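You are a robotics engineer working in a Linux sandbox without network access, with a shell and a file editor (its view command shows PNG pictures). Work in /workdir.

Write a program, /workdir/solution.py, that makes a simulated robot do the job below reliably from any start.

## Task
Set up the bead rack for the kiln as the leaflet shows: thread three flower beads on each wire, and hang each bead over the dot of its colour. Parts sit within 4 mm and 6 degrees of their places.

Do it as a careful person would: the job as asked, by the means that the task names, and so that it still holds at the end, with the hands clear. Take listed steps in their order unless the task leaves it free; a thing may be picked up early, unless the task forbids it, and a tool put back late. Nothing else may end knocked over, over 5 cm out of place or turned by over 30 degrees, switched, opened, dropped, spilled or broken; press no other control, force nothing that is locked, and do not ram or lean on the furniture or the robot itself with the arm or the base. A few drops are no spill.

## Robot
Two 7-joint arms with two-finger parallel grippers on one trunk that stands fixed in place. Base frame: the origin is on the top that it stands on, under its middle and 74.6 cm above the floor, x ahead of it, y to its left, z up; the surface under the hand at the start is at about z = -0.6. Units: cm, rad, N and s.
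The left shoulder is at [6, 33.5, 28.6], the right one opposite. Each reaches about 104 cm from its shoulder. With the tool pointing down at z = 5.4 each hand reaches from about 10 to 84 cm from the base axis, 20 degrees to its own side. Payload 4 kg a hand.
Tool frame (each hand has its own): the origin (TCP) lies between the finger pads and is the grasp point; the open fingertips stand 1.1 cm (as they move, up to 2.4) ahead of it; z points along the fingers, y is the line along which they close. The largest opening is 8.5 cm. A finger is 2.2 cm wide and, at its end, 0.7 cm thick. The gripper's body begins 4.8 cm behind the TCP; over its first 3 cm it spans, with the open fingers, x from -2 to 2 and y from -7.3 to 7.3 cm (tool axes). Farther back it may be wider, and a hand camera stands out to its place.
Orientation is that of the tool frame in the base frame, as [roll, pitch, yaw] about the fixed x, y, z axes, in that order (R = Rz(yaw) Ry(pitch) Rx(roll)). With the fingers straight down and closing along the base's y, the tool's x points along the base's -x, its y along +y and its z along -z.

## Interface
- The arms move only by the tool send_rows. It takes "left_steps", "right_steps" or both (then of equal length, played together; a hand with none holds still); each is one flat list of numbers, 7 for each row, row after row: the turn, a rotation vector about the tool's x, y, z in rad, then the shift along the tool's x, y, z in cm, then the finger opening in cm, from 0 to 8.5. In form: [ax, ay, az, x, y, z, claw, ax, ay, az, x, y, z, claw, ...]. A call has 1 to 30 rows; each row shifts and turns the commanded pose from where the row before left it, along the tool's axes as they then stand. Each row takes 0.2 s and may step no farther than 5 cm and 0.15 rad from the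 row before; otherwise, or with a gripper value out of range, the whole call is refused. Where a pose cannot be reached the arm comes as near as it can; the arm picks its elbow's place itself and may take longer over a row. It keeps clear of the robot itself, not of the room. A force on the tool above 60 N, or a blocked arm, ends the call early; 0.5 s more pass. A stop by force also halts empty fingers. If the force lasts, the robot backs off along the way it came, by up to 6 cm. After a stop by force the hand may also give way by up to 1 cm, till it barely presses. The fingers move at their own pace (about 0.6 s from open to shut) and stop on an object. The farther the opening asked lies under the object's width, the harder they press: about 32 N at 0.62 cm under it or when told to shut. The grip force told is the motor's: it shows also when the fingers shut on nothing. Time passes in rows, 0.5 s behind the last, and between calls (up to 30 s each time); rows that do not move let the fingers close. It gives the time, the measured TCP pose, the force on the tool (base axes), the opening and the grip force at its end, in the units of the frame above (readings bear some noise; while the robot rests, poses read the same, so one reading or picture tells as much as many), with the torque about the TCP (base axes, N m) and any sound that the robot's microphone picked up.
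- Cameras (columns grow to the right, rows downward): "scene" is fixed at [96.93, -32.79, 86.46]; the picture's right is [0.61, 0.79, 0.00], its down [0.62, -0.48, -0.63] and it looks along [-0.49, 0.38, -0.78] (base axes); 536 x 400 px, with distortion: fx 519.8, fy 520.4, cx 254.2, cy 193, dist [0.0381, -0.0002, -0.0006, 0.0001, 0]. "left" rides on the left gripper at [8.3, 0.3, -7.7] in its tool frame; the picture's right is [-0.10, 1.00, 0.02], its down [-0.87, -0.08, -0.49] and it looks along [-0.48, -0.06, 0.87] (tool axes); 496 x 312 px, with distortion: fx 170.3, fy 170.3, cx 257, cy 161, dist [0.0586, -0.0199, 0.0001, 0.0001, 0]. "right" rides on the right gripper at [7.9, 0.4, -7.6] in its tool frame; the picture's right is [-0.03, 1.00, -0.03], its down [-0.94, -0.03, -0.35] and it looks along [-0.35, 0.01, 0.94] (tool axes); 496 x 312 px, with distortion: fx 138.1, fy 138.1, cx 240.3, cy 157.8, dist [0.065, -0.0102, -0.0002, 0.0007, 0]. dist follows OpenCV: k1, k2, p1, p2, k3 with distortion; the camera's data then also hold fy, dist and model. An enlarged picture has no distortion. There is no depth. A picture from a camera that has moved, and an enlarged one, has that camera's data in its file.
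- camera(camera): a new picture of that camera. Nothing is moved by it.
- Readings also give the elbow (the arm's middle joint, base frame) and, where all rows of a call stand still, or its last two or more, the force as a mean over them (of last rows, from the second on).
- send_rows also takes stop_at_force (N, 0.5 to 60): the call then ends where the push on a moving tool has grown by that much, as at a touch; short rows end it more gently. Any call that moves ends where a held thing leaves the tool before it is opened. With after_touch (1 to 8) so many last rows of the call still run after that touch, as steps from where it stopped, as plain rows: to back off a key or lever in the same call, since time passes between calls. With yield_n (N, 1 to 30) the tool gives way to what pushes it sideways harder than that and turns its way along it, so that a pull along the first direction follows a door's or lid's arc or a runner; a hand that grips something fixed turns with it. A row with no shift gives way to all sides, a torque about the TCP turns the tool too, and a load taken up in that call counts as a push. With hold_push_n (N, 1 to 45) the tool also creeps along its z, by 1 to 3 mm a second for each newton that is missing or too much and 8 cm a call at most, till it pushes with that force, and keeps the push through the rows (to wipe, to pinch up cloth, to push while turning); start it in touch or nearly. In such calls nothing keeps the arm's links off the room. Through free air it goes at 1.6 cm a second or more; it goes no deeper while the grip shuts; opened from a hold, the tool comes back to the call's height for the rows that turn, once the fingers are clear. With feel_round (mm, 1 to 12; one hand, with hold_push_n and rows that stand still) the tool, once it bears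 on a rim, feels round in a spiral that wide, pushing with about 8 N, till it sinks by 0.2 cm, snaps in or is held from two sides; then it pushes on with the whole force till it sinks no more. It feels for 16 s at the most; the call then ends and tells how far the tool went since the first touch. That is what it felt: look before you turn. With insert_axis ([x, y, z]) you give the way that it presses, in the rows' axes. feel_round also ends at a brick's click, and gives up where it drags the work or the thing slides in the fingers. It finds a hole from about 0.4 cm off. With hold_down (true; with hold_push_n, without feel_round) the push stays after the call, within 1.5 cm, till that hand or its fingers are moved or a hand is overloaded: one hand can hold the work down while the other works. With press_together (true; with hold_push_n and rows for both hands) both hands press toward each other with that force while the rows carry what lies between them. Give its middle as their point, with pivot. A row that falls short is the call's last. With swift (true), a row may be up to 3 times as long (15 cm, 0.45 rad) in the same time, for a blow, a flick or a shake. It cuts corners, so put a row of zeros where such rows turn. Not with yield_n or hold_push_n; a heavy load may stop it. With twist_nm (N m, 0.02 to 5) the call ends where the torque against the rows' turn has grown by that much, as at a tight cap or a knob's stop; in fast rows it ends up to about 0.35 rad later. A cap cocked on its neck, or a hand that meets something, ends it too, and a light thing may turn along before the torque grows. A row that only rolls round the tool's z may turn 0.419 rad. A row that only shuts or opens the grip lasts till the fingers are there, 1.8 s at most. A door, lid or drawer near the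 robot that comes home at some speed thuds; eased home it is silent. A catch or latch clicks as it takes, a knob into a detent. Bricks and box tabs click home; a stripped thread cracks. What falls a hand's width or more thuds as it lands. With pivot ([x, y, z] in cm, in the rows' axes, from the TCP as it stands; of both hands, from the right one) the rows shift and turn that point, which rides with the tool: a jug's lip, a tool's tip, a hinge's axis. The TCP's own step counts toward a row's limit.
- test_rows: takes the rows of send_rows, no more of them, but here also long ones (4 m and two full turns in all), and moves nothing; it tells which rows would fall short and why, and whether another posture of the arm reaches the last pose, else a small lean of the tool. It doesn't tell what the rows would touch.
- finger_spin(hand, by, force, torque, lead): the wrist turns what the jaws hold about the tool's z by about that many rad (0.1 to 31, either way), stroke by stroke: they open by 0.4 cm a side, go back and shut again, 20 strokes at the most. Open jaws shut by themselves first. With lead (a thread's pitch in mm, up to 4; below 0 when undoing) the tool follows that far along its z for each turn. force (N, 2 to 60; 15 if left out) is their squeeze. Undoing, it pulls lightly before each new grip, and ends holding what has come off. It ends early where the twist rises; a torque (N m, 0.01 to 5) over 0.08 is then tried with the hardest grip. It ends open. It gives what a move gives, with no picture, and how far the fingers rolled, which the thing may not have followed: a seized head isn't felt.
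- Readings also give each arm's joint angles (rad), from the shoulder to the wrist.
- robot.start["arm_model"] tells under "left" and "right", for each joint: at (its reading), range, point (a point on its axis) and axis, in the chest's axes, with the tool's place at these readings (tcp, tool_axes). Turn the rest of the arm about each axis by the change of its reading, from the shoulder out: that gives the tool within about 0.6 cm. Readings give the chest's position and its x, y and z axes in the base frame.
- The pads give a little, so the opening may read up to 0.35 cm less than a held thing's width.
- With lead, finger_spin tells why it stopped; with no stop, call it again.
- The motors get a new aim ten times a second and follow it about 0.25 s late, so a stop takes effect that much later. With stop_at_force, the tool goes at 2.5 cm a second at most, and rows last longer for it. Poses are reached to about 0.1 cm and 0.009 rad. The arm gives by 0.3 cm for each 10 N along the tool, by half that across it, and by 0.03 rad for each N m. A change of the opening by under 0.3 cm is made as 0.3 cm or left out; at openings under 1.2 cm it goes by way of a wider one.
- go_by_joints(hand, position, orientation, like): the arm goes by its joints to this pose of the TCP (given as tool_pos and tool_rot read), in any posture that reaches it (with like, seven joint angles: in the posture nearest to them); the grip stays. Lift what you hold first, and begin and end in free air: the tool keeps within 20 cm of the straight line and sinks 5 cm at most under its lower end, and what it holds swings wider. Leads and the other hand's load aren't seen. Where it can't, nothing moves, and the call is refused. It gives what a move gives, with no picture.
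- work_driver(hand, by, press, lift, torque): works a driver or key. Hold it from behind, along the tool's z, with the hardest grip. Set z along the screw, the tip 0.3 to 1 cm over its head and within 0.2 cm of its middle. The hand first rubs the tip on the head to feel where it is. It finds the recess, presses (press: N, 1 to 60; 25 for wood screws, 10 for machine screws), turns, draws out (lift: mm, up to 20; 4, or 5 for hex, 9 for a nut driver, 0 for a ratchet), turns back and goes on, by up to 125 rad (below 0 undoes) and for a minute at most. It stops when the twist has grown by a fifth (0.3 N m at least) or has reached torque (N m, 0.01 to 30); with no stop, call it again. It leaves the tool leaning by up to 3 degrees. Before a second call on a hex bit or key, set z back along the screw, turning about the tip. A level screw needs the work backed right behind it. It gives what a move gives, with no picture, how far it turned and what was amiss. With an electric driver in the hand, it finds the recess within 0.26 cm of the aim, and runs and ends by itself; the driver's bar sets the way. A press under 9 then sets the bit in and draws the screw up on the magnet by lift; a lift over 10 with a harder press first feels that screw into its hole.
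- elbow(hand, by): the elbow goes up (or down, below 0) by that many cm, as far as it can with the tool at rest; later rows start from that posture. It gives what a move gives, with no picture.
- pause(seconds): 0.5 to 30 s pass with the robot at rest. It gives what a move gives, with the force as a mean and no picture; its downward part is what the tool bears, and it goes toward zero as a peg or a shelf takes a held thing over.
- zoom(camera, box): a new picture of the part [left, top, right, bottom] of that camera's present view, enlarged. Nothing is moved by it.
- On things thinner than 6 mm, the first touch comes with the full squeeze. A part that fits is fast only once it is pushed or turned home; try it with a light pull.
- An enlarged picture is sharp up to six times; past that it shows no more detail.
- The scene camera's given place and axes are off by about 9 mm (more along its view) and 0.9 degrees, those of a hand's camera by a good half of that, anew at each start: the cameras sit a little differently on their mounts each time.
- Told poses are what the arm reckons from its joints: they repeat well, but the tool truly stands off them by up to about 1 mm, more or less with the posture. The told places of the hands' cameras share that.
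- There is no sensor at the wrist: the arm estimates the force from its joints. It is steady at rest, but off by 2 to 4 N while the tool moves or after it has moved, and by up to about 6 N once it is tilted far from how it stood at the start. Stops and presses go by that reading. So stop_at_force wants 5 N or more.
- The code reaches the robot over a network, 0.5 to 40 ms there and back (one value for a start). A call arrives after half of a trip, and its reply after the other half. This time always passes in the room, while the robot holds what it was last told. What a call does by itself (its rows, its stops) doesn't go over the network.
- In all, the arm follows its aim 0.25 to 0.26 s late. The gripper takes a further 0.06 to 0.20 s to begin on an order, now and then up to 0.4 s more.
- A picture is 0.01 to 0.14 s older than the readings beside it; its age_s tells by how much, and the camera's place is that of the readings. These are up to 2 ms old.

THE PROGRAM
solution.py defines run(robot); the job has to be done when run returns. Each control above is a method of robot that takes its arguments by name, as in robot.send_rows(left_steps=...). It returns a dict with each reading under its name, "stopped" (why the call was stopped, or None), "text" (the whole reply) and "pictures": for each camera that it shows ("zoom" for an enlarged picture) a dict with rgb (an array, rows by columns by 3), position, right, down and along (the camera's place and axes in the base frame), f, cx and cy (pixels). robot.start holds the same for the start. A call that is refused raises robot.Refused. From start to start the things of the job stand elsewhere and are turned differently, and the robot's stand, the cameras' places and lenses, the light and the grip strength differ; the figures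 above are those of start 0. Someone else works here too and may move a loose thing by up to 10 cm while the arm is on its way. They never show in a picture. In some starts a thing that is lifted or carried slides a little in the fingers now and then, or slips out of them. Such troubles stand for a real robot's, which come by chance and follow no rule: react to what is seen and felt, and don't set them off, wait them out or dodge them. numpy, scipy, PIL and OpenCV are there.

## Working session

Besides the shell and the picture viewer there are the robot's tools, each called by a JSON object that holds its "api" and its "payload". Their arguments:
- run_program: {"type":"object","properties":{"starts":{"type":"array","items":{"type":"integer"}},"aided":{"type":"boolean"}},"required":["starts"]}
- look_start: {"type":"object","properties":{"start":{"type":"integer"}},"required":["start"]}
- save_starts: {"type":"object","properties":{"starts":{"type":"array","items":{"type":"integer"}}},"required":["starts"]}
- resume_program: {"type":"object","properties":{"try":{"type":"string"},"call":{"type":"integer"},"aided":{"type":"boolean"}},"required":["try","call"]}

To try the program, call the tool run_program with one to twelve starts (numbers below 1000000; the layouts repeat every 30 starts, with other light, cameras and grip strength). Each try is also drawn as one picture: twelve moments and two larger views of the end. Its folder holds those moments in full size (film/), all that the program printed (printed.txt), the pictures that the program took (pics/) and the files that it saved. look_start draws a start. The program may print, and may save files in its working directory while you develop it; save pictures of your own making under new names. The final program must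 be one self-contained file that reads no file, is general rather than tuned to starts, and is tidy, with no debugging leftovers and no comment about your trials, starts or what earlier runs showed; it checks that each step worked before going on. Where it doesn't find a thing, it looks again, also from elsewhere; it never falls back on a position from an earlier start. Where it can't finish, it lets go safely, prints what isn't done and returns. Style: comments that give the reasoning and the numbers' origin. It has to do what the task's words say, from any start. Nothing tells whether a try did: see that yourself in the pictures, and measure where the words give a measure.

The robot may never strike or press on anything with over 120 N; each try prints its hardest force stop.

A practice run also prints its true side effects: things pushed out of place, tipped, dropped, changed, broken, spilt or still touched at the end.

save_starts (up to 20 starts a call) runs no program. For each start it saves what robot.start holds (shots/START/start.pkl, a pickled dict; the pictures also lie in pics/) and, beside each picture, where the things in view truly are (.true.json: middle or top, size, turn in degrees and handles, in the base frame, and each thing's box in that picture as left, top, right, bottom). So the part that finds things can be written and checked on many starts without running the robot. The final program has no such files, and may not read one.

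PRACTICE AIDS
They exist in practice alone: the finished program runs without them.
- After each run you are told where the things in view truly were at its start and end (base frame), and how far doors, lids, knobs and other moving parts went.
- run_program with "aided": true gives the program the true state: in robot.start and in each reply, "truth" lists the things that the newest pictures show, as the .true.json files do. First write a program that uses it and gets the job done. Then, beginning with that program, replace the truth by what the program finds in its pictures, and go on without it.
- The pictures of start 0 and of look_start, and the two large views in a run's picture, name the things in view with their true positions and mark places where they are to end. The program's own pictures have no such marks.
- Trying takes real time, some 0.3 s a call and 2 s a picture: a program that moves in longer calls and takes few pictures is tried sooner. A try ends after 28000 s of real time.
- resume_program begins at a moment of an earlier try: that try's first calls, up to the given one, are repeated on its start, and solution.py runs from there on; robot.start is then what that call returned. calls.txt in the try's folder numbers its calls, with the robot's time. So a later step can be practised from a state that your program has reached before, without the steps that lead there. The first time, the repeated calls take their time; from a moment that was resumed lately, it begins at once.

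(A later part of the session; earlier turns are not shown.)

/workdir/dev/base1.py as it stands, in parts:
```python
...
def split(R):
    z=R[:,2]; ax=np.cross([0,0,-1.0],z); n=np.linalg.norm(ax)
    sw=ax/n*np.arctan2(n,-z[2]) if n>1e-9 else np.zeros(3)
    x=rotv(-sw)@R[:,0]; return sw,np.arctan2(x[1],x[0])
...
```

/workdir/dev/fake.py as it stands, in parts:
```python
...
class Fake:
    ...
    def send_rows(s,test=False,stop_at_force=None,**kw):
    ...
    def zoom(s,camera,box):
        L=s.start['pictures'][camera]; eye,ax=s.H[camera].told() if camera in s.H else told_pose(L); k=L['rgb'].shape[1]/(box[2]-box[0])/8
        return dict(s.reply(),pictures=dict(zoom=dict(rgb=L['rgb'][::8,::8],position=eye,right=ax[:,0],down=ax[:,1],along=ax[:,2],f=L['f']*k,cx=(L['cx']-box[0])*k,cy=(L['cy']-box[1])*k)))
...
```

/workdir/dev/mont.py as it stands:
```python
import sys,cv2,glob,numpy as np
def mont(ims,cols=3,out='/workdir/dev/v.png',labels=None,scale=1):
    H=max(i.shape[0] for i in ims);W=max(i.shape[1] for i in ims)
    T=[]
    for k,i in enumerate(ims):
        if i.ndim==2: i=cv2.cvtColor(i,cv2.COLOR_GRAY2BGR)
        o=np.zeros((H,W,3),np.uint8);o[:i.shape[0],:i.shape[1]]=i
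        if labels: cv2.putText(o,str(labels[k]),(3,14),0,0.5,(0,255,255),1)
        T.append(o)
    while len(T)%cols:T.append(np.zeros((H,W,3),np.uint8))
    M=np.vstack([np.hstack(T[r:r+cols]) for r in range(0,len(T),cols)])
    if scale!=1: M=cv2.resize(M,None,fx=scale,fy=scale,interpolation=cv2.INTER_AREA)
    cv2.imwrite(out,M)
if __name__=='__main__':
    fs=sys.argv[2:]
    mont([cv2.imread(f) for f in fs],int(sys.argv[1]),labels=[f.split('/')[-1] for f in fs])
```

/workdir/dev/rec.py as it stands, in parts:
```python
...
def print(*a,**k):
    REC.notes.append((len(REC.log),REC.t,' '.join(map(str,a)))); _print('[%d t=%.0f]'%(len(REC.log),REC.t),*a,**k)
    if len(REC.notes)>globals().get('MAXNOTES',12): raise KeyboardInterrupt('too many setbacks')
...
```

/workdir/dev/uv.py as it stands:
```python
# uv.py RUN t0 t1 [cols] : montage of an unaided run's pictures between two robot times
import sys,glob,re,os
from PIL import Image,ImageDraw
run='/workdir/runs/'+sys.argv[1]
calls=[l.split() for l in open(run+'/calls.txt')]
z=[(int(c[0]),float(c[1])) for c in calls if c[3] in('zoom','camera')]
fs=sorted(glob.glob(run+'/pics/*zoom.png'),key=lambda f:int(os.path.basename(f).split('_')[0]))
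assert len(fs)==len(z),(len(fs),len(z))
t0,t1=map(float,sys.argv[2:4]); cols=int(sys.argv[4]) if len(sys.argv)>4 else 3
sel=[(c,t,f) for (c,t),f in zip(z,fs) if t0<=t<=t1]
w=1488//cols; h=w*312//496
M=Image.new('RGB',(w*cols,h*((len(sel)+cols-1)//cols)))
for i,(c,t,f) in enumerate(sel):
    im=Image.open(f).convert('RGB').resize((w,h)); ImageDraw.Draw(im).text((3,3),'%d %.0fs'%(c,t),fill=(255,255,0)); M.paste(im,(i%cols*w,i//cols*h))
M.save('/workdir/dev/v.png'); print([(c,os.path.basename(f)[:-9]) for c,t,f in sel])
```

{"api": "resume_program", "payload": {"try": "025_start208", "call": 401}}

```text
start 208: the program ran to its end; ended at 430 s after 4 calls; force stops 0; side effects: br bead32 is still touched; picture: runs/026_start208/film.png
truly, at the start (base frame, cm): notched end plate middle [43.4, -15.6, 4.1], turned 72.0 degrees; notched end plate middle [45.0, -25.0, 4.1], turned -108.0 degrees; bead wire middle [43.2, 26.7, 2.6], turned -93.0 degrees; flower bead middle [32.9, -36.7, 0.4], turned 79.0 degrees; flower bead middle [55.9, 31.2, 1.6], turned -116.0 degrees; flower bead middle [65.6, 0.1, 1.6], turned -172.0 degrees; bead wire middle [47.0, 26.5, 2.6], turned -93.0 degrees; flower bead middle [65.6, 23.4, 1.6], turned -32.0 degrees; flower bead middle [48.0, -30.4, 1.6], turned 2.0 degrees; flower bead middle [63.7, -29.5, 1.6], turned 114.0 degrees; bead wire middle [50.8, 26.3, 2.6], turned -93.0 degrees; flower bead middle [48.9, 29.9, 1.6], turned 64.0 degrees; flower bead middle [34.5, -31.7, 0.4], turned 88.0 degrees; flower bead middle [46.6, 15.7, 1.6], turned -42.0 degrees; bead rack foot middle [49.6, 0.6, 2.2], turned 87.0 degrees; bead rack board middle [52.0, 0.5, 1.6], turned 87.0 degrees
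truly, at the end (base frame, cm): notched end plate middle [50.1, 8.2, 5.6], turned 88.0 degrees; notched end plate middle [49.4, -7.0, 5.6], turned -92.0 degrees; bead wire middle [43.2, 26.7, 2.6], turned -93.0 degrees; flower bead middle [32.9, -36.7, 0.4], turned 79.0 degrees; flower bead middle [55.9, 31.1, 1.6], turned -116.0 degrees; flower bead middle [45.1, 5.2, 7.6], turned 178.0 degrees; bead wire middle [44.9, 0.8, 7.8], turned 87.0 degrees; flower bead middle [44.9, 0.9, 7.6], turned 177.0 degrees; flower bead middle [49.7, 0.0, 7.6], turned -2.0 degrees; flower bead middle [44.7, -3.6, 7.6], turned -3.0 degrees; bead wire middle [49.8, 0.1, 7.8], turned 88.0 degrees; flower bead middle [48.9, 29.9, 1.6], turned 64.0 degrees; flower bead middle [50.0, 1.5, 7.9], turned -42.0 degrees; flower bead middle [49.7, -1.3, 7.6], turned 178.0 degrees; bead rack foot middle [49.7, 0.6, 2.2], turned 87.0 degrees; bead rack board middle [52.1, 0.5, 1.6], turned 87.0 degrees
time: 427.9
left_tool_pos: [49.79, 3.32, 9.75]
left_tool_rot: [-3.14, -0.061, -1.618]
left_ft_force: [2.7, 1.7, -0.2]
left_mean force: [2.7, 1.84, 0.04]
left_moment: [-0.55, 0.46, -0.02]
left_opening: 0.72
left_grasp_force: 0.1
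left_joint angles: [0.735, 0.721, 0.284, 1.546, -0.311, 0.89, 1.293]
left_elbow: [27.11, 14.69, 60.11]
right_tool_pos: [44.02, -40.04, 32.45]
right_tool_rot: [-3.138, 0.004, -0.002]
right_ft_force: [1.2, 0.6, -1.4]
right_mean force: [1.16, 0.72, -1.39]
right_moment: [-0.04, 0.24, -0.08]
right_opening: 3.97
right_grasp_force: 0.1
right_joint angles: [-0.286, 0.195, -0.12, 1.583, 0.021, 1.367, 0.161]
right_elbow: [13.58, -35.81, 69.9]
left joints allow a turn about the tool's z of: [2.793, -4.887]
chest position: [-0.01, -0.02, 28.59]
chest axes: [[1.0, 0.0, 0.0], [0.0, 1.0, 0.0], [0.0, 0.0, 1.0]]
428.6 1.33 0.1 None time: 428.6
left_tool_pos: [49.8, 3.33, 9.68]
left_tool_rot: [3.142, -0.058, -1.618]
left_ft_force: [2.9, 0.9, -0.2]
left_mean force: [2.72, 1.47, -0.32]
left_moment: [-0.23, 0.45, -0.01]
left_opening
430.0 1.88 3.7 None time: 430.0
left_tool_pos: [49.77, 3.33, 9.72]
left_tool_rot: [3.142, -0.056, -1.62]
left_ft_force: [2.5, 1.3, -0.6]
left_mean force: [2.65, 1.21, -0.38]
left_moment: [-0.22, 0.45, 0.02]
left_opening:
```

```bash
cd /workdir; cat > solution.py <<'E'
def run(robot):
    print({k:v for k,v in robot.start.items() if k in('stopped','sound')}, [k for k in robot.start])
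    def p(r): print(r['time'],r['left_opening'],r['left_grasp_force'],r['stopped'],r['left_ft_force'],r['text'].split('chest axes')[1][55:300])
    p(robot.send_rows(left_steps=[0,0,0,0,0,-3.5,1.4]))
    robot.camera(camera='left')
    p(robot.send_rows(left_steps=[0,0,0,0,0,-0.5,1.4]*4))
    robot.camera(camera='left')
    p(robot.send_rows(left_steps=[0,0,0,0,0,0,1.4]))
    robot.camera(camera='left')
    p(robot.send_rows(left_steps=[0,0,0,0,0,0,2.0]))
    robot.camera(camera='left')
E
```

```text
(no output)
```

{"api": "resume_program", "payload": {"try": "025_start208", "call": 401}}

```text
start 208: the program ran to its end; ended at 432 s after 8 calls; force stops 0; side effects: br bead32 is still touched; picture: runs/027_start208/film.png
truly, at the start (base frame, cm): notched end plate middle [43.4, -15.6, 4.1], turned 72.0 degrees; notched end plate middle [45.0, -25.0, 4.1], turned -108.0 degrees; bead wire middle [43.2, 26.7, 2.6], turned -93.0 degrees; flower bead middle [32.9, -36.7, 0.4], turned 79.0 degrees; flower bead middle [55.9, 31.2, 1.6], turned -116.0 degrees; flower bead middle [65.6, 0.1, 1.6], turned -172.0 degrees; bead wire middle [47.0, 26.5, 2.6], turned -93.0 degrees; flower bead middle [65.6, 23.4, 1.6], turned -32.0 degrees; flower bead middle [48.0, -30.4, 1.6], turned 2.0 degrees; flower bead middle [63.7, -29.5, 1.6], turned 114.0 degrees; bead wire middle [50.8, 26.3, 2.6], turned -93.0 degrees; flower bead middle [48.9, 29.9, 1.6], turned 64.0 degrees; flower bead middle [34.5, -31.7, 0.4], turned 88.0 degrees; flower bead middle [46.6, 15.7, 1.6], turned -42.0 degrees; bead rack foot middle [49.6, 0.6, 2.2], turned 87.0 degrees; bead rack board middle [52.0, 0.5, 1.6], turned 87.0 degrees
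truly, at the end (base frame, cm): notched end plate middle [50.0, 8.2, 5.6], turned 88.0 degrees; notched end plate middle [49.3, -7.0, 5.6], turned -93.0 degrees; bead wire middle [43.2, 26.7, 2.6], turned -93.0 degrees; flower bead middle [32.9, -36.7, 0.4], turned 79.0 degrees; flower bead middle [55.9, 31.1, 1.6], turned -116.0 degrees; flower bead middle [45.1, 5.2, 7.6], turned 178.0 degrees; bead wire middle [44.9, 0.8, 7.8], turned 87.0 degrees; flower bead middle [44.9, 0.9, 7.6], turned 177.0 degrees; flower bead middle [50.4, -4.8, 10.1], turned 12.0 degrees; flower bead middle [44.7, -3.6, 7.6], turned -3.0 degrees; bead wire middle [50.1, 0.3, 12.6], turned 94.0 degrees; flower bead middle [48.9, 29.9, 1.6], turned 64.0 degrees; flower bead middle [50.0, 1.9, 13.4], turned -49.0 degrees; flower bead middle [50.5, -6.0, 9.6], turned 176.0 degrees; bead rack foot middle [49.7, 0.6, 2.2], turned 87.0 degrees; bead rack board middle [52.1, 0.5, 1.6], turned 87.0 degrees
{'stopped': None} ['stopped', 'text', 'time', 'left_tool_pos', 'left_tool_rot', 'left_ft_force', 'left_mean force', 'left_moment', 'left_opening', 'left_grasp_force', 'left_joint angles', 'left_elbow', 'right_tool_pos', 'right_tool_rot', 'right_ft_force', 'right_mean force', 'right_moment', 'right_opening', 'right_grasp_force', 'right_joint angles', 'right_elbow', "left joints allow a turn about the tool's z of", 'chest position', 'chest axes', 'pictures', 'arm_model']
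428.6 1.25 0.0 None [2.7, 1.3, -1.8] 
429.9 1.39 0.0 None [3.7, 1.4, -2.7] 
430.6 1.39 0.1 None [3.6, 1.5, -2.8] 
432.0 1.71 1.6 None [3.1, 1.7, -2.0]
```

```bash
cd /workdir; python3 dev/uv.py 025_start208 200 412 5 >/dev/null; cp dev/v.png dev/v2.png; python3 dev/mont.py 2 $(ls runs/027_start208/pics/*left.png | tail -4)
```

```text
(no output)
```

View /workdir/dev/v.png

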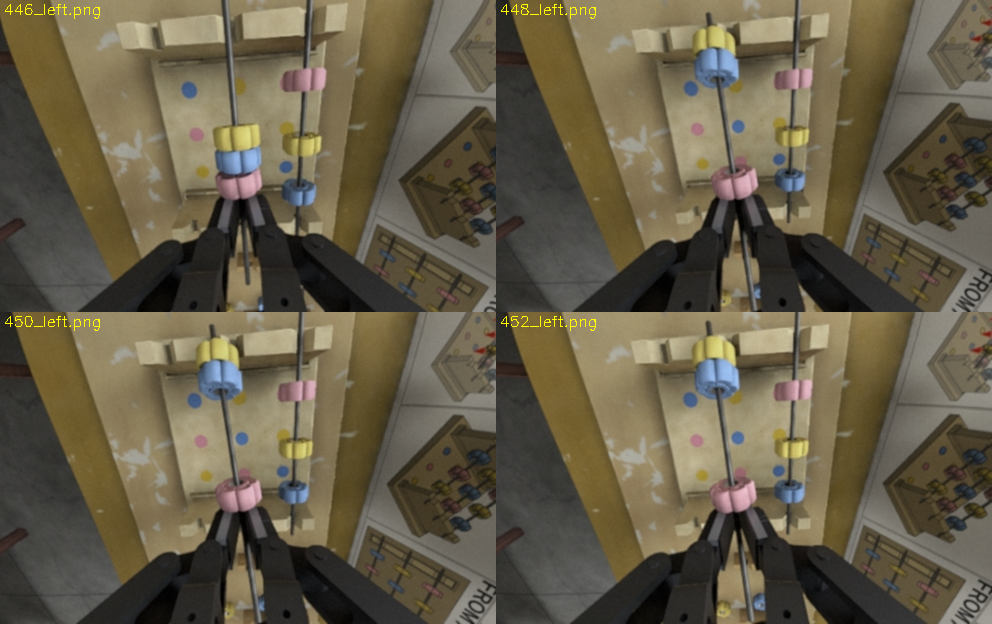

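View /workdir/dev/v2.png

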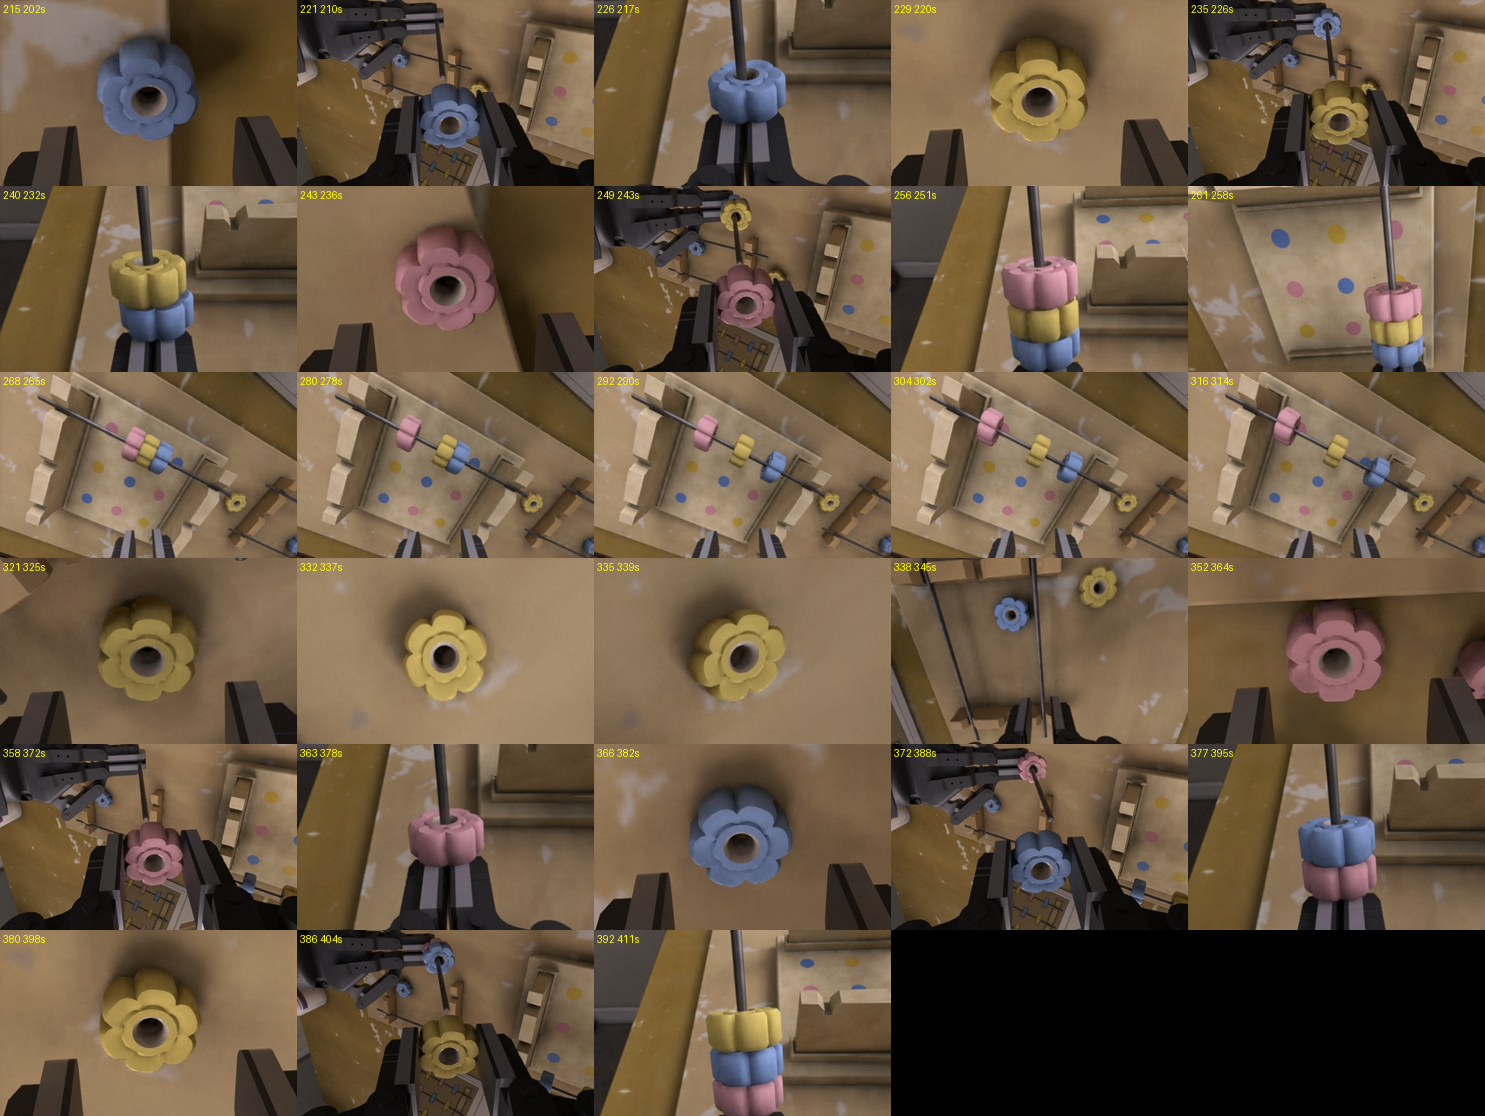

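```bash
cd /workdir && cat > solution.py <<'E'
def run(robot):
    def p(r):
        print(r['time'],r['left_opening'],r['left_grasp_force'],r['stopped'],r['left_ft_force'])
        robot.zoom(camera='left',box=[120,100,368,256])
    for o in (2.4,3.2,3.2):
        p(robot.send_rows(left_steps=[0,0,0,0,0,0,o]))
    p(robot.send_rows(left_steps=[0,0,0,-0.7,0,0,o]))
    p(robot.send_rows(left_steps=[0,0,0,0,0,-1,o]))
    p(robot.send_rows(left_steps=[0,0,0,0,0,-2.5,o]))
E
```

```text
(no output)
```

{"api": "resume_program", "payload": {"try": "025_start208", "call": 401}}

```text
start 208: the program ran to its end; ended at 433 s after 12 calls; force stops 0; side effects: br bead32 is still touched; picture: runs/028_start208/film.png
truly, at the start (base frame, cm): notched end plate middle [43.4, -15.6, 4.1], turned 72.0 degrees; notched end plate middle [45.0, -25.0, 4.1], turned -108.0 degrees; bead wire middle [43.2, 26.7, 2.6], turned -93.0 degrees; flower bead middle [32.9, -36.7, 0.4], turned 79.0 degrees; flower bead middle [55.9, 31.2, 1.6], turned -116.0 degrees; flower bead middle [65.6, 0.1, 1.6], turned -172.0 degrees; bead wire middle [47.0, 26.5, 2.6], turned -93.0 degrees; flower bead middle [65.6, 23.4, 1.6], turned -32.0 degrees; flower bead middle [48.0, -30.4, 1.6], turned 2.0 degrees; flower bead middle [63.7, -29.5, 1.6], turned 114.0 degrees; bead wire middle [50.8, 26.3, 2.6], turned -93.0 degrees; flower bead middle [48.9, 29.9, 1.6], turned 64.0 degrees; flower bead middle [34.5, -31.7, 0.4], turned 88.0 degrees; flower bead middle [46.6, 15.7, 1.6], turned -42.0 degrees; bead rack foot middle [49.6, 0.6, 2.2], turned 87.0 degrees; bead rack board middle [52.0, 0.5, 1.6], turned 87.0 degrees
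truly, at the end (base frame, cm): notched end plate middle [50.7, 8.1, 5.6], turned 87.0 degrees; notched end plate middle [50.0, -7.0, 5.6], turned -93.0 degrees; bead wire middle [43.2, 26.7, 2.6], turned -93.0 degrees; flower bead middle [32.9, -36.7, 0.4], turned 79.0 degrees; flower bead middle [55.9, 31.1, 1.6], turned -116.0 degrees; flower bead middle [45.7, 5.3, 7.6], turned 120.0 degrees; bead wire middle [45.5, 0.8, 7.8], turned 87.0 degrees; flower bead middle [45.5, 0.9, 7.6], turned 177.0 degrees; flower bead middle [51.6, -0.7, 10.3], turned 9.0 degrees; flower bead middle [45.3, -3.6, 7.6], turned -3.0 degrees; bead wire middle [51.4, 0.8, 10.8], turned 97.0 degrees; flower bead middle [48.9, 29.9, 1.6], turned 64.0 degrees; flower bead middle [51.2, 2.4, 11.3], turned -140.0 degrees; flower bead middle [51.9, -3.1, 9.7], turned -179.0 degrees; bead rack foot middle [50.3, 0.6, 2.2], turned 87.0 degrees; bead rack board middle [52.1, 0.5, 1.6], turned 87.0 degrees
429.6 2.12 0.0 None [1.1, 2.1, -0.8]
430.3 3.25 0.0 None [2.0, 1.9, -0.7]
431.0 3.25 0.0 None [2.0, 1.9, -0.7]
431.8 3.19 0.1 None [0.1, 2.1, -0.6]
432.5 3.16 0.1 None [1.8, -1.3, -0.7]
433.2 3.16 0.1 None [1.6, -0.5, -1.5]
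```

```bash
cd /workdir && python3 dev/mont.py 3 $(ls runs/028_start208/pics/*zoom.png | sort -V | tail -6)
```

```text
(no output)
```

View /workdir/dev/v.png

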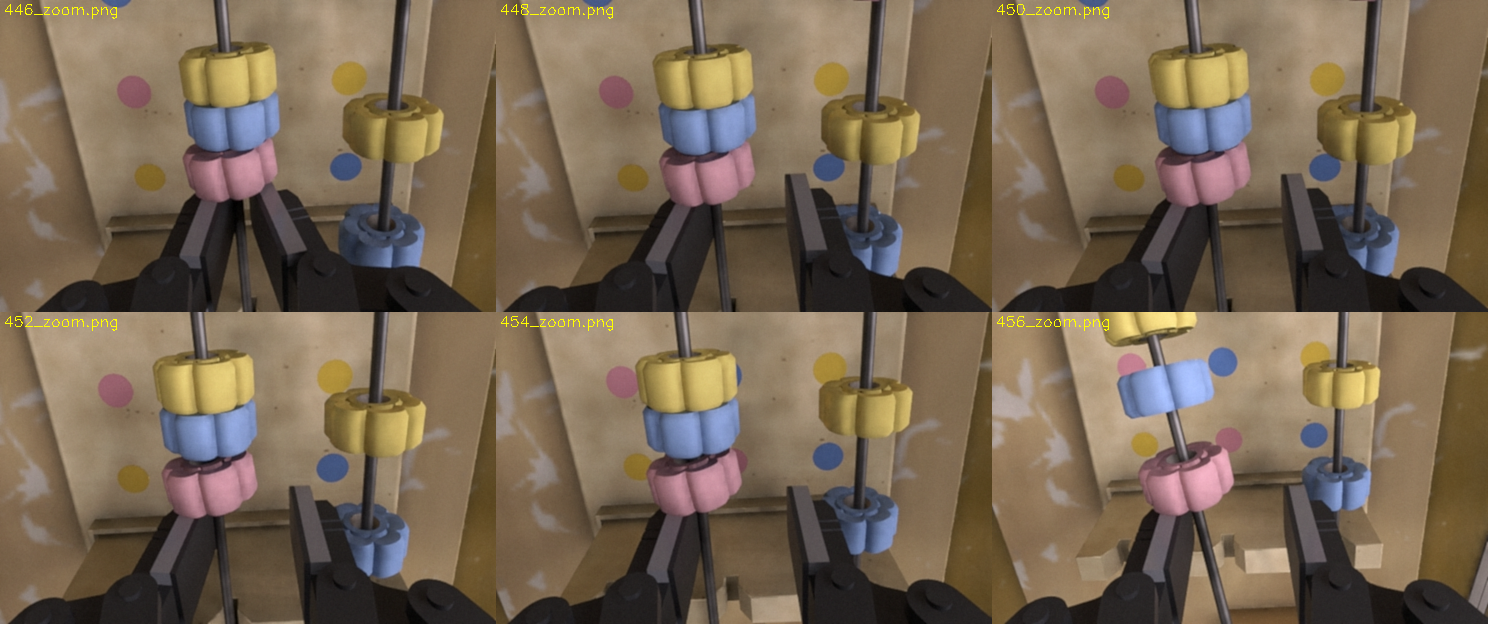

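```bash
cd /workdir; cat > solution.py <<'E'
def run(robot):
    def p(r):
        print(r['time'],r['left_opening'],r['left_grasp_force'],r['stopped'],r['left_ft_force'])
        robot.zoom(camera='left',box=[120,100,368,256])
    for o in (0,1.4):
        p(robot.send_rows(left_steps=[0,0,0,0,0,0,o]))
    p(robot.send_rows(left_steps=[0,0,0,-0.7,0,0,o]))
    p(robot.send_rows(left_steps=[0,0,0,0,0,0.3,o]*4,stop_at_force=15))
    p(robot.send_rows(left_steps=[0,0,0,-0.7,0,0,o]))
    p(robot.send_rows(left_steps=[0,0,0,0,0,-3.5,o]))
E
```

```text
(no output)
```

{"api": "resume_program", "payload": {"try": "025_start208", "call": 401}}

```text
start 208: the program ran to its end; ended at 435 s after 12 calls; force stops 0; side effects: br wire3 is still touched; br bead32 is still touched; picture: runs/029_start208/film.png
truly, at the start (base frame, cm): notched end plate middle [43.4, -15.6, 4.1], turned 72.0 degrees; notched end plate middle [45.0, -25.0, 4.1], turned -108.0 degrees; bead wire middle [43.2, 26.7, 2.6], turned -93.0 degrees; flower bead middle [32.9, -36.7, 0.4], turned 79.0 degrees; flower bead middle [55.9, 31.2, 1.6], turned -116.0 degrees; flower bead middle [65.6, 0.1, 1.6], turned -172.0 degrees; bead wire middle [47.0, 26.5, 2.6], turned -93.0 degrees; flower bead middle [65.6, 23.4, 1.6], turned -32.0 degrees; flower bead middle [48.0, -30.4, 1.6], turned 2.0 degrees; flower bead middle [63.7, -29.5, 1.6], turned 114.0 degrees; bead wire middle [50.8, 26.3, 2.6], turned -93.0 degrees; flower bead middle [48.9, 29.9, 1.6], turned 64.0 degrees; flower bead middle [34.5, -31.7, 0.4], turned 88.0 degrees; flower bead middle [46.6, 15.7, 1.6], turned -42.0 degrees; bead rack foot middle [49.6, 0.6, 2.2], turned 87.0 degrees; bead rack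 board middle [52.0, 0.5, 1.6], turned 87.0 degrees
truly, at the end (base frame, cm): notched end plate middle [50.1, 8.2, 5.6], turned 87.0 degrees; notched end plate middle [49.5, -7.0, 5.6], turned -93.0 degrees; bead wire middle [43.2, 26.7, 2.6], turned -93.0 degrees; flower bead middle [32.9, -36.7, 0.4], turned 79.0 degrees; flower bead middle [55.9, 31.1, 1.6], turned -116.0 degrees; flower bead middle [45.2, 5.2, 7.6], turned 178.0 degrees; bead wire middle [45.0, 0.8, 7.8], turned 87.0 degrees; flower bead middle [45.0, 0.9, 7.6], turned 177.0 degrees; flower bead middle [50.1, 1.5, 10.4], turned 11.0 degrees; flower bead middle [44.8, -3.7, 7.6], turned -3.0 degrees; bead wire middle [50.1, 1.7, 10.6], turned 91.0 degrees; flower bead middle [48.9, 29.9, 1.6], turned 64.0 degrees; flower bead middle [50.2, 3.1, 11.0], turned -68.0 degrees; flower bead middle [50.2, 0.2, 10.2], turned -178.0 degrees; bead rack foot middle [49.7, 0.6, 2.2], turned 87.0 degrees; bead rack board middle [52.1, 0.5, 1.6], turned 87.0 degrees
428.8 0.55 20.7 None [2.6, 2.3, 1.2]
430.1 1.39 0.0 None [3.6, 2.0, -2.0]
430.8 1.45 0.0 None [2.6, 1.4, 0.9]
432.3 1.48 0.0 stopped in row 4 (left hand): the force on the tool changed by as much as was asked; the commanded pose now lies on the row's line, as far along as the tool got [1.2, -0.1, -0.2]
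433.6 0.75 0.1 None [0.9, 0.7, 1.4]
435.0 1.45 0.0 None [2.9, 1.1, -1.6]
```

```bash
cd /workdir && python3 dev/mont.py 3 $(ls runs/029_start208/pics/*zoom.png | sort -V | tail -6)
```

```text
(no output)
```

View /workdir/dev/v.png

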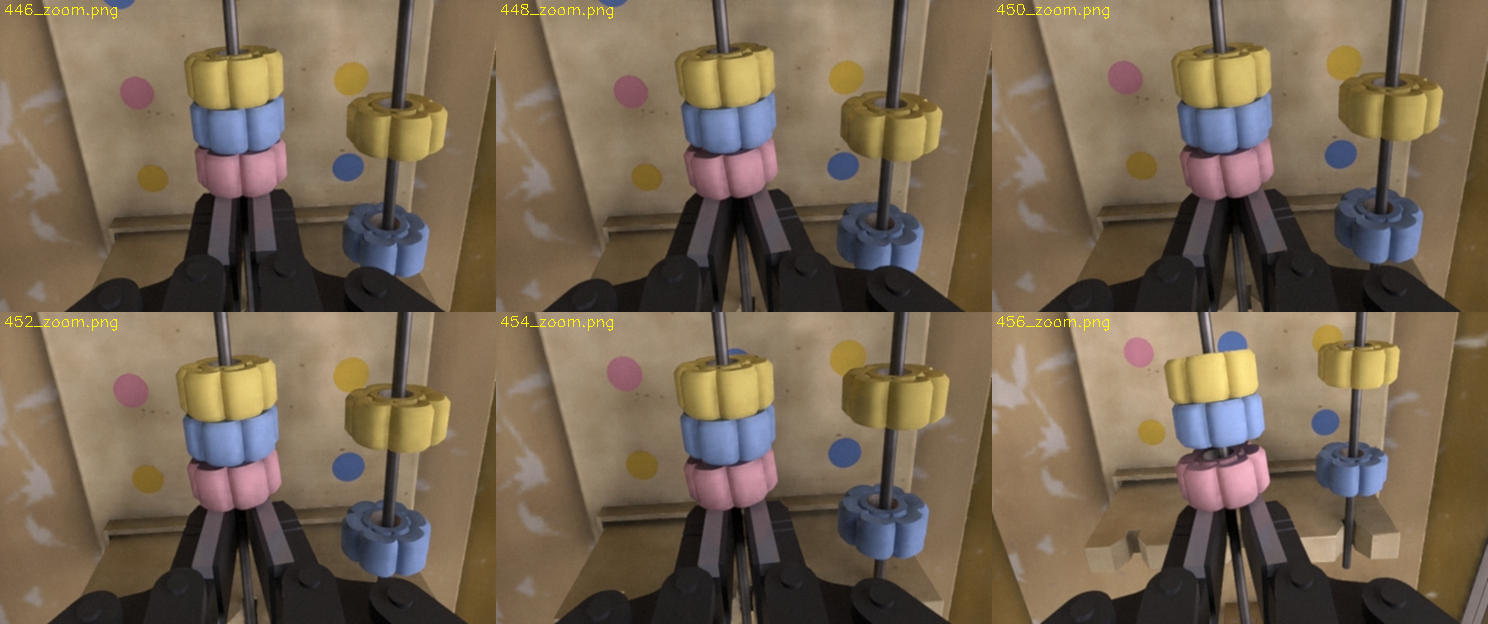

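```bash
cd /workdir; cat > solution.py <<'E'
def run(robot):
    def p(r):
        print(r['time'],r['left_opening'],r['left_grasp_force'],r['stopped'],r['left_ft_force'],r['left_tool_pos'],r['left_tool_rot'])
        robot.zoom(camera='left',box=[120,100,368,256])
    p(robot.start)
    robot.zoom(camera='left',box=[200,170,284,223])
    robot.zoom(camera='scene',box=[280,185,370,252])
    p(robot.send_rows(left_steps=[0,0,0,0,0,-3,0]*3))
    robot.zoom(camera='scene',box=[280,160,370,227])
    p(robot.send_rows(left_steps=[0,-0.1,0,0,0,0,0]*5))
E
```

```text
(no output)
```

{"api": "resume_program", "payload": {"try": "025_start208", "call": 400}}

```text
start 208: the program ran to its end; ended at 425 s after 8 calls; force stops 0; side effects: br wire3 is still touched; br bead32 was dropped, not set down; picture: runs/030_start208/film.png
truly, at the start (base frame, cm): notched end plate middle [43.4, -15.6, 4.1], turned 72.0 degrees; notched end plate middle [45.0, -25.0, 4.1], turned -108.0 degrees; bead wire middle [43.2, 26.7, 2.6], turned -93.0 degrees; flower bead middle [32.9, -36.7, 0.4], turned 79.0 degrees; flower bead middle [55.9, 31.2, 1.6], turned -116.0 degrees; flower bead middle [65.6, 0.1, 1.6], turned -172.0 degrees; bead wire middle [47.0, 26.5, 2.6], turned -93.0 degrees; flower bead middle [65.6, 23.4, 1.6], turned -32.0 degrees; flower bead middle [48.0, -30.4, 1.6], turned 2.0 degrees; flower bead middle [63.7, -29.5, 1.6], turned 114.0 degrees; bead wire middle [50.8, 26.3, 2.6], turned -93.0 degrees; flower bead middle [48.9, 29.9, 1.6], turned 64.0 degrees; flower bead middle [34.5, -31.7, 0.4], turned 88.0 degrees; flower bead middle [46.6, 15.7, 1.6], turned -42.0 degrees; bead rack foot middle [49.6, 0.6, 2.2], turned 87.0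 degrees; bead rack board middle [52.0, 0.5, 1.6], turned 87.0 degrees
truly, at the end (base frame, cm): notched end plate middle [50.0, 8.2, 5.6], turned 88.0 degrees; notched end plate middle [49.3, -7.0, 5.6], turned -93.0 degrees; bead wire middle [43.2, 26.7, 2.6], turned -93.0 degrees; flower bead middle [32.9, -36.7, 0.4], turned 79.0 degrees; flower bead middle [55.9, 31.1, 1.6], turned -116.0 degrees; flower bead middle [45.1, 5.2, 7.6], turned 177.0 degrees; bead wire middle [44.9, 0.8, 7.8], turned 87.0 degrees; flower bead middle [44.9, 0.9, 7.6], turned 177.0 degrees; flower bead middle [49.5, -3.1, 12.4], turned 7.0 degrees; flower bead middle [44.7, -3.6, 7.6], turned -3.0 degrees; bead wire middle [49.7, 1.9, 15.5], turned 87.0 degrees; flower bead middle [48.9, 29.9, 1.6], turned 64.0 degrees; flower bead middle [49.6, -1.3, 13.4], turned -95.0 degrees; flower bead middle [49.4, -4.4, 11.6], turned 171.0 degrees; bead rack foot middle [49.7, 0.6, 2.2], turned 87.0 degrees; bead rack board middle [52.1, 0.5, 1.6], turned 87.0 degrees
422.3 0.49 19.7 None [2.9, 1.7, 0.4] [49.79, 3.33, 9.82] [-3.14, -0.058, -1.618]
423.5 0.49 19.9 None [3.3, 0.4, -1.7] [49.81, 3.83, 18.66] [3.14, -0.049, -1.619]
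425.0 0.35 20.0 None [1.1, -0.1, -1.5] [49.81, 3.74, 18.73] [3.14, 0.447, -1.618]
```

```bash
cd /workdir && python3 dev/mont.py 3 $(ls runs/030_start208/pics/*zoom.png | sort -V | tail -6)
```

```text
(no output)
```

View /workdir/dev/v.png

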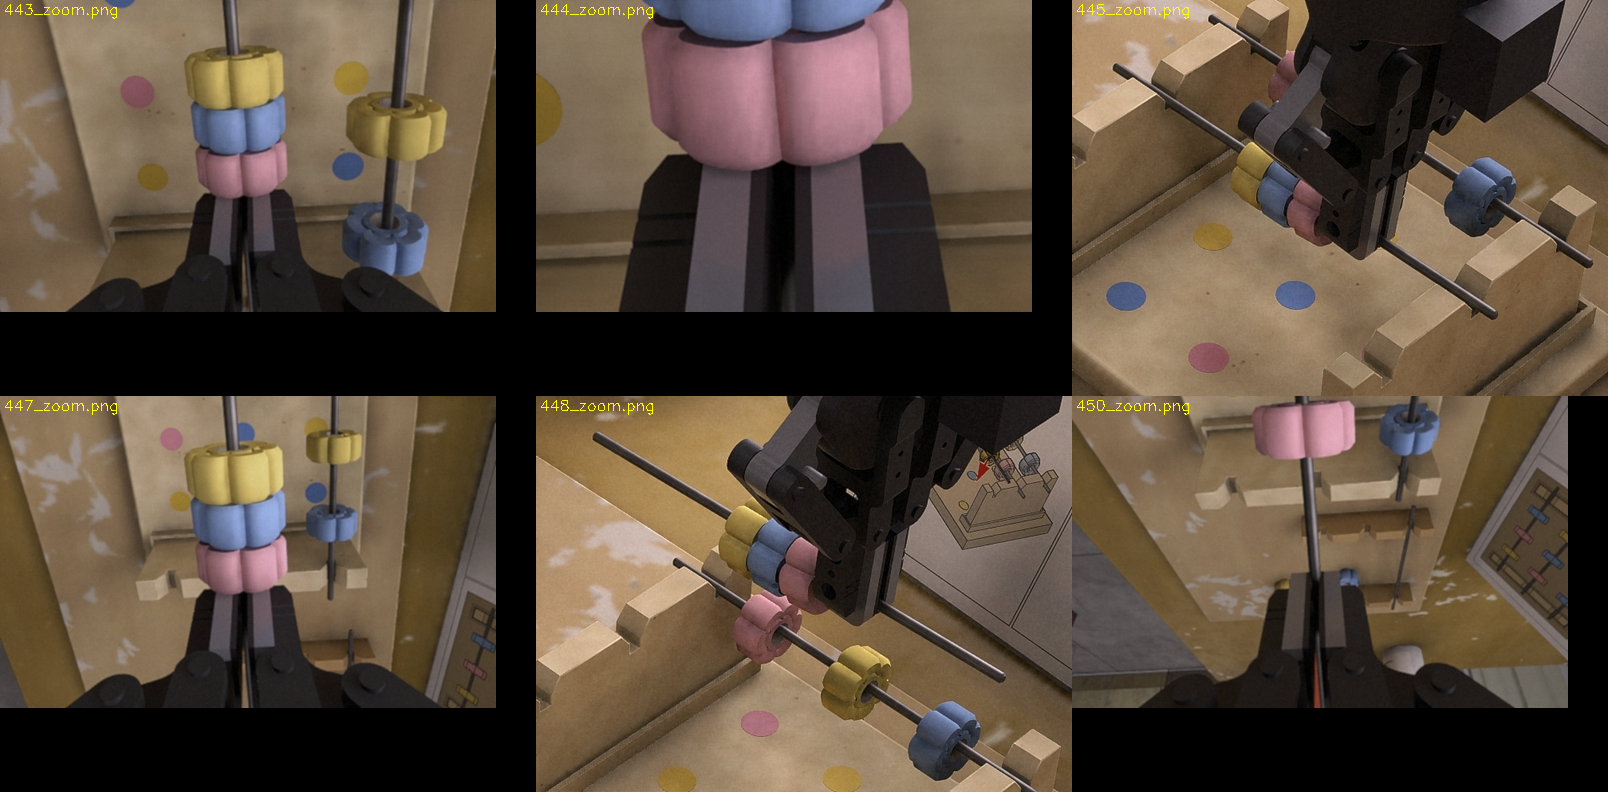

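```bash
cd /workdir; cat dev/data.py | head -50; cat dev/rec.py | head -40
```

```text
import sys,pickle,glob,json,os,numpy as np,cv2
sys.path.insert(0,'/workdir/dev')
from lib import *
from mont import mont
class Run:
    def __init__(s,name):
        s.name=name; d=s.dir='/workdir/runs/'+name; P=pickle.load(open(d+'/log.pkl','rb')); s.start=P['start']; s.log=P['log']; s.extra=P['extra'] or {}
        s.rack=Rack(*s.extra['rack']) if 'rack' in s.extra else None
        fs=sorted(glob.glob(d+'/pics/*_zoom.png'),key=lambda f:int(os.path.basename(f).split('_')[0])); s.z=[e for e in s.log if e['call']=='zoom']
        for i,e in enumerate(s.log): e['i']=i+1
        for e,f in zip(s.z[::-1],fs[::-1]): e['file']=f
    def cast(s):
        if not hasattr(s,'_c'):
            f='/tmp/wb_'+s.name
            if 'cast' in s.extra: s._c=s.extra['cast']; s.pal=Palette.__new__(Palette); s.pal.__dict__=s.extra['pal']; return s._c
            if not os.path.exists(f):
                S={}
                for e in s.z:
                    if 'sight_dots' in e['stack'] or 'find_foot' in e['stack']: S.setdefault(e['kw']['camera'],[]).append(find_dots(s.pic(e,False),s.rack.top,12,0.05)[1])
                pickle.dump(S,open(f,'wb'))
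            S=pickle.load(open(f,'rb')); s.pal=Palette(np.array([np.median([x[d][4:6] for v in S.values() for x in v if d in x],0) for d in range(9)]))
            s._c={c:np.median([p[6:] for x in v for p in x.values()],0)+s.pal.grey for c,v in S.items() if any(v)}
        return s._c
    def pic(s,e,wb=True):
        c=e['corr'] if np.any(e['corr']) else s.extra.get('corr',{}).get(e['kw']['camera'],e['corr'])
        p=Picture(dict(e['pic'],rgb=cv2.imread(e['file'])[:,:,::-1].copy()),c,s.cast().get(e['kw']['camera'],[0,0]) if wb else [0,0]); p.e=e; return p
    def tagged(s,tag): return [s.pic(e) for e in s.z if (e['tag']==tag if isinstance(e['tag'],str) else tag in e['tag']['name'])]
def runs(pat='01[01]_*'):
    return [r for r in (Run(os.path.basename(d)) for d in sorted(glob.glob('/workdir/runs/'+pat))) if r.rack]
def bgr(p): return p.rgb[:,:,::-1].copy()

def palette(r):
    f=r.dir+'/pal.pkl'
    if not os.path.exists('/tmp/pal_'+r.name):
        top=r.rack.at(0,0,FOOT_TOP); H={}
        for p in r.tagged('cal')[:12]:
            for k,s in find_dots(p,top,12,0.05,5)[1].items(): H.setdefault(k,[]).append(s[4:])
        pickle.dump(np.array([np.median(H[k],0) for k in range(9)]),open('/tmp/pal_'+r.name,'wb'))
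    return Palette(pickle.load(open('/tmp/pal_'+r.name,'rb')))
def facing(p,X,half=2.2,step=0.042):
    d=unit(X-p.eye); a=unit(np.cross(p.axes[:,1],d)); b=np.cross(d,a); return sheet(X,a,b,half,half,step)
def colour_of(pal,p,X):
    T=p.sample(p.tones,facing(p,X,0.9)); return min(COLOURS,key=lambda c:np.percentile(pal.unlike(T,c),30))
def overlay(p,part,im=None,col=(0,255,0),k=1):
    im=cv2.resize(bgr(p),None,fx=k,fy=k) if im is None else im
    a,b,w=part.probes(((p.eye-part.centre)@part.axes/part.scale)[None,None],0.001)
    for q in p.project(part.at(a.reshape(-1,3))): cv2.circle(im,tuple(np.clip(((q+.5)*k-.5)*16,-1e5,1e5).astype(int).tolist()),14,col,-1,cv2.LINE_AA,4)
    return im
def beadcases():
    for r in runs():
import pickle, time, traceback, sys as _sys
class Rec:
    def __init__(s,robot):
        s._r=robot; s.start=robot.start; s.Refused=robot.Refused; s.log=[]; s.tag=''; s.t=0; s.fits=[]; s.notes=[]
    def __getattr__(s,name):
        f=getattr(s._r,name)
        def call(**kw):
            if s.t>LIMIT: raise KeyboardInterrupt('dev time limit')
            t0=time.time(); r=f(**kw); e={k:v for k,v in r.items() if k not in('pictures',)}
            if name=='zoom':
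                e['pic']={k:v for k,v in r['pictures']['zoom'].items() if k!='rgb'}
                e['corr']=_sys._getframe(1).f_locals['self'].correction.copy() if 'self' in _sys._getframe(1).f_locals else None
            e['real']=time.time()-t0; e['call']=name; e['kw']=kw; e['tag']=s.tag; e['stack']=_stack(); s.t=r.get('time',s.t); e['t']=s.t
            J=globals().get('JOB')
            if J and J.palette and name!='test_rows': e['state']=dict(parts=[_pk(p) for p in J.parts],rack=(J.rack.origin,J.rack.angle,J.rack.scale),trouble=J.trouble,hands=[([_pk(p) for p in h.load],h.load_width,h.asked) for h in(J.left,J.right)])
            s.log.append(e)
            return r
        return call
def _stack():
    st=[x.name for x in traceback.extract_stack()[:-2]]
    return st[len(st)-st[::-1].index('run'):]
LIMIT=globals().get('LIMIT',2500)
_pi=Picture.__init__
def _init(s,*a): _pi(s,*a); s.i=len(REC.log)
Picture.__init__=_init
_fit=Part.fitted
def _pk(p): return (type(p).__name__,p.stuff,p.scale,p.centre.copy(),p.axes.copy(),p.match)
def _fitted(s,pics,pal,shifts,turns=()):
    f=_fit(s,pics,pal,shifts,turns); REC.fits.append(dict(i=len(REC.log),t=REC.t,pics=[p.i for p in pics],a=_pk(s),b=_pk(f),shifts=shifts,turns=turns,stack=_stack())); return f
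Part.fitted=_fitted
_ji=Job.__init__
def _jinit(s,r):
    global JOB
    _ji(s,r); JOB=s
Job.__init__=_jinit
_print=print
def print(*a,**k):
    REC.notes.append((len(REC.log),REC.t,' '.join(map(str,a)))); _print('[%d t=%.0f]'%(len(REC.log),REC.t),*a,**k)
    if len(REC.notes)>globals().get('MAXNOTES',12): raise KeyboardInterrupt('too many setbacks')
_run=run
```

```bash
cd /workdir/dev && cat > hang.py <<'E'
import pickle,glob,sys,numpy as np
from scipy.spatial.transform import Rotation as R
rows=[]
for d in sorted(sum((glob.glob('/workdir/runs/%s*/log.pkl'%p) for p in sys.argv[1:]),[])):
    L=[e for e in pickle.load(open(d,'rb'))['log']]
    for i,e in enumerate(L): e['i']=i+1
    L=[e for e in L if e['call']=='send_rows']
    for i,e in enumerate(L):
        if 'hang_wire' in e['stack'] and 'release' in e['stack'] and 'grip' in e['stack']:
            j=i
            while j>0 and not('take_wire' in L[j]['stack'] and 'grip' in L[j]['stack']): j-=1
            o=[x['left_opening'] for x in L[j:i]]
            ax=R.from_euler('xyz',L[i-1]['left_tool_rot']).as_matrix()
            rows.append((d.split('/')[-2],e['i'],o[0],max(o[:-1]),o[-1],round(ax[2,0],3),bool(L[i-1]['stopped']),e['left_opening'],round(e['t']-L[i-1]['t'],1)))
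print(len(rows),'stopped',sum(r[6] for r in rows),'pitch pct',np.percentile([abs(r[5]) for r in rows],[50,90,99]),'open',np.percentile([r[7] for r in rows],[0,5,50,100]))
for r in rows:
    if max(r[3],r[4])>r[2]+0.045 or abs(r[5])>0.025 or r[8]>1.5 or r[7]<1.2: print(r)
E
python3 hang.py 017 019 020 021 022 023
```

```text
152 stopped 0 pitch pct [0.004   0.1271  0.15349] open [1.39 1.39 1.4  1.41]
('019_start16', 253, 0.37, 0.37, 0.37, np.float64(-0.151), False, 1.41, 1.3)
('019_start16', 456, 0.37, 0.37, 0.37, np.float64(-0.156), False, 1.41, 1.0)
('019_start16', 656, 0.37, 0.37, 0.37, np.float64(-0.149), False, 1.41, 1.4)
('019_start22', 256, 0.36, 0.36, 0.36, np.float64(0.037), False, 1.4, 0.9)
('019_start3', 446, 0.36, 0.36, 0.36, np.float64(-0.147), False, 1.39, 0.9)
('020_start65', 323, 0.36, 0.36, 0.36, np.float64(-0.148), False, 1.41, 1.4)
('020_start65', 496, 0.36, 0.36, 0.36, np.float64(-0.153), False, 1.41, 1.5)
('020_start66', 266, 0.36, 0.36, 0.36, np.float64(-0.152), False, 1.4, 0.9)
('020_start66', 419, 0.36, 0.36, 0.36, np.float64(-0.135), False, 1.4, 0.9)
('020_start66', 631, 0.36, 0.36, 0.36, np.float64(-0.144), False, 1.4, 1.4)
('021_start97', 332, 0.34, 0.34, 0.34, np.float64(0.009), False, 1.41, 1.8)
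('022_start103', 390, 0.35, 0.35, 0.35, np.float64(0.056), False, 1.39, 0.9)
('022_start92', 384, 0.35, 0.35, 0.35, np.float64(0.005), False, 1.41, 1.6)
('022_start93', 579, 0.36, 0.36, 0.36, np.float64(-0.138), False, 1.4, 0.9)
('022_start95', 241, 0.35, 0.35, 0.35, np.float64(-0.151), False, 1.4, 0.9)
('022_start95', 370, 0.35, 0.35, 0.35, np.float64(-0.154), False, 1.4, 0.9)
('022_start96', 241, 0.36, 0.36, 0.36, np.float64(-0.143), False, 1.39, 1.1)
('022_start96', 401, 0.36, 0.36, 0.36, np.float64(-0.147), False, 1.39, 1.3)
('022_start96', 583, 0.36, 0.36, 0.36, np.float64(-0.143), False, 1.39, 1.0)
('022_start98', 559, 0.36, 0.36, 0.36, np.float64(-0.002), False, 1.39, 1.6)
('023_start106', 244, 0.36, 0.36, 0.36, np.float64(-0.151), False, 1.4, 0.9)
```

```bash
cd /workdir; python3 dev/uv.py 025_start208 468 625 8 | cut -c1-100
```

```text
[(454, '497'), (457, '500'), (460, '504'), (463, '507'), (466, '510'), (469, '513'), (472, '516'), (
```

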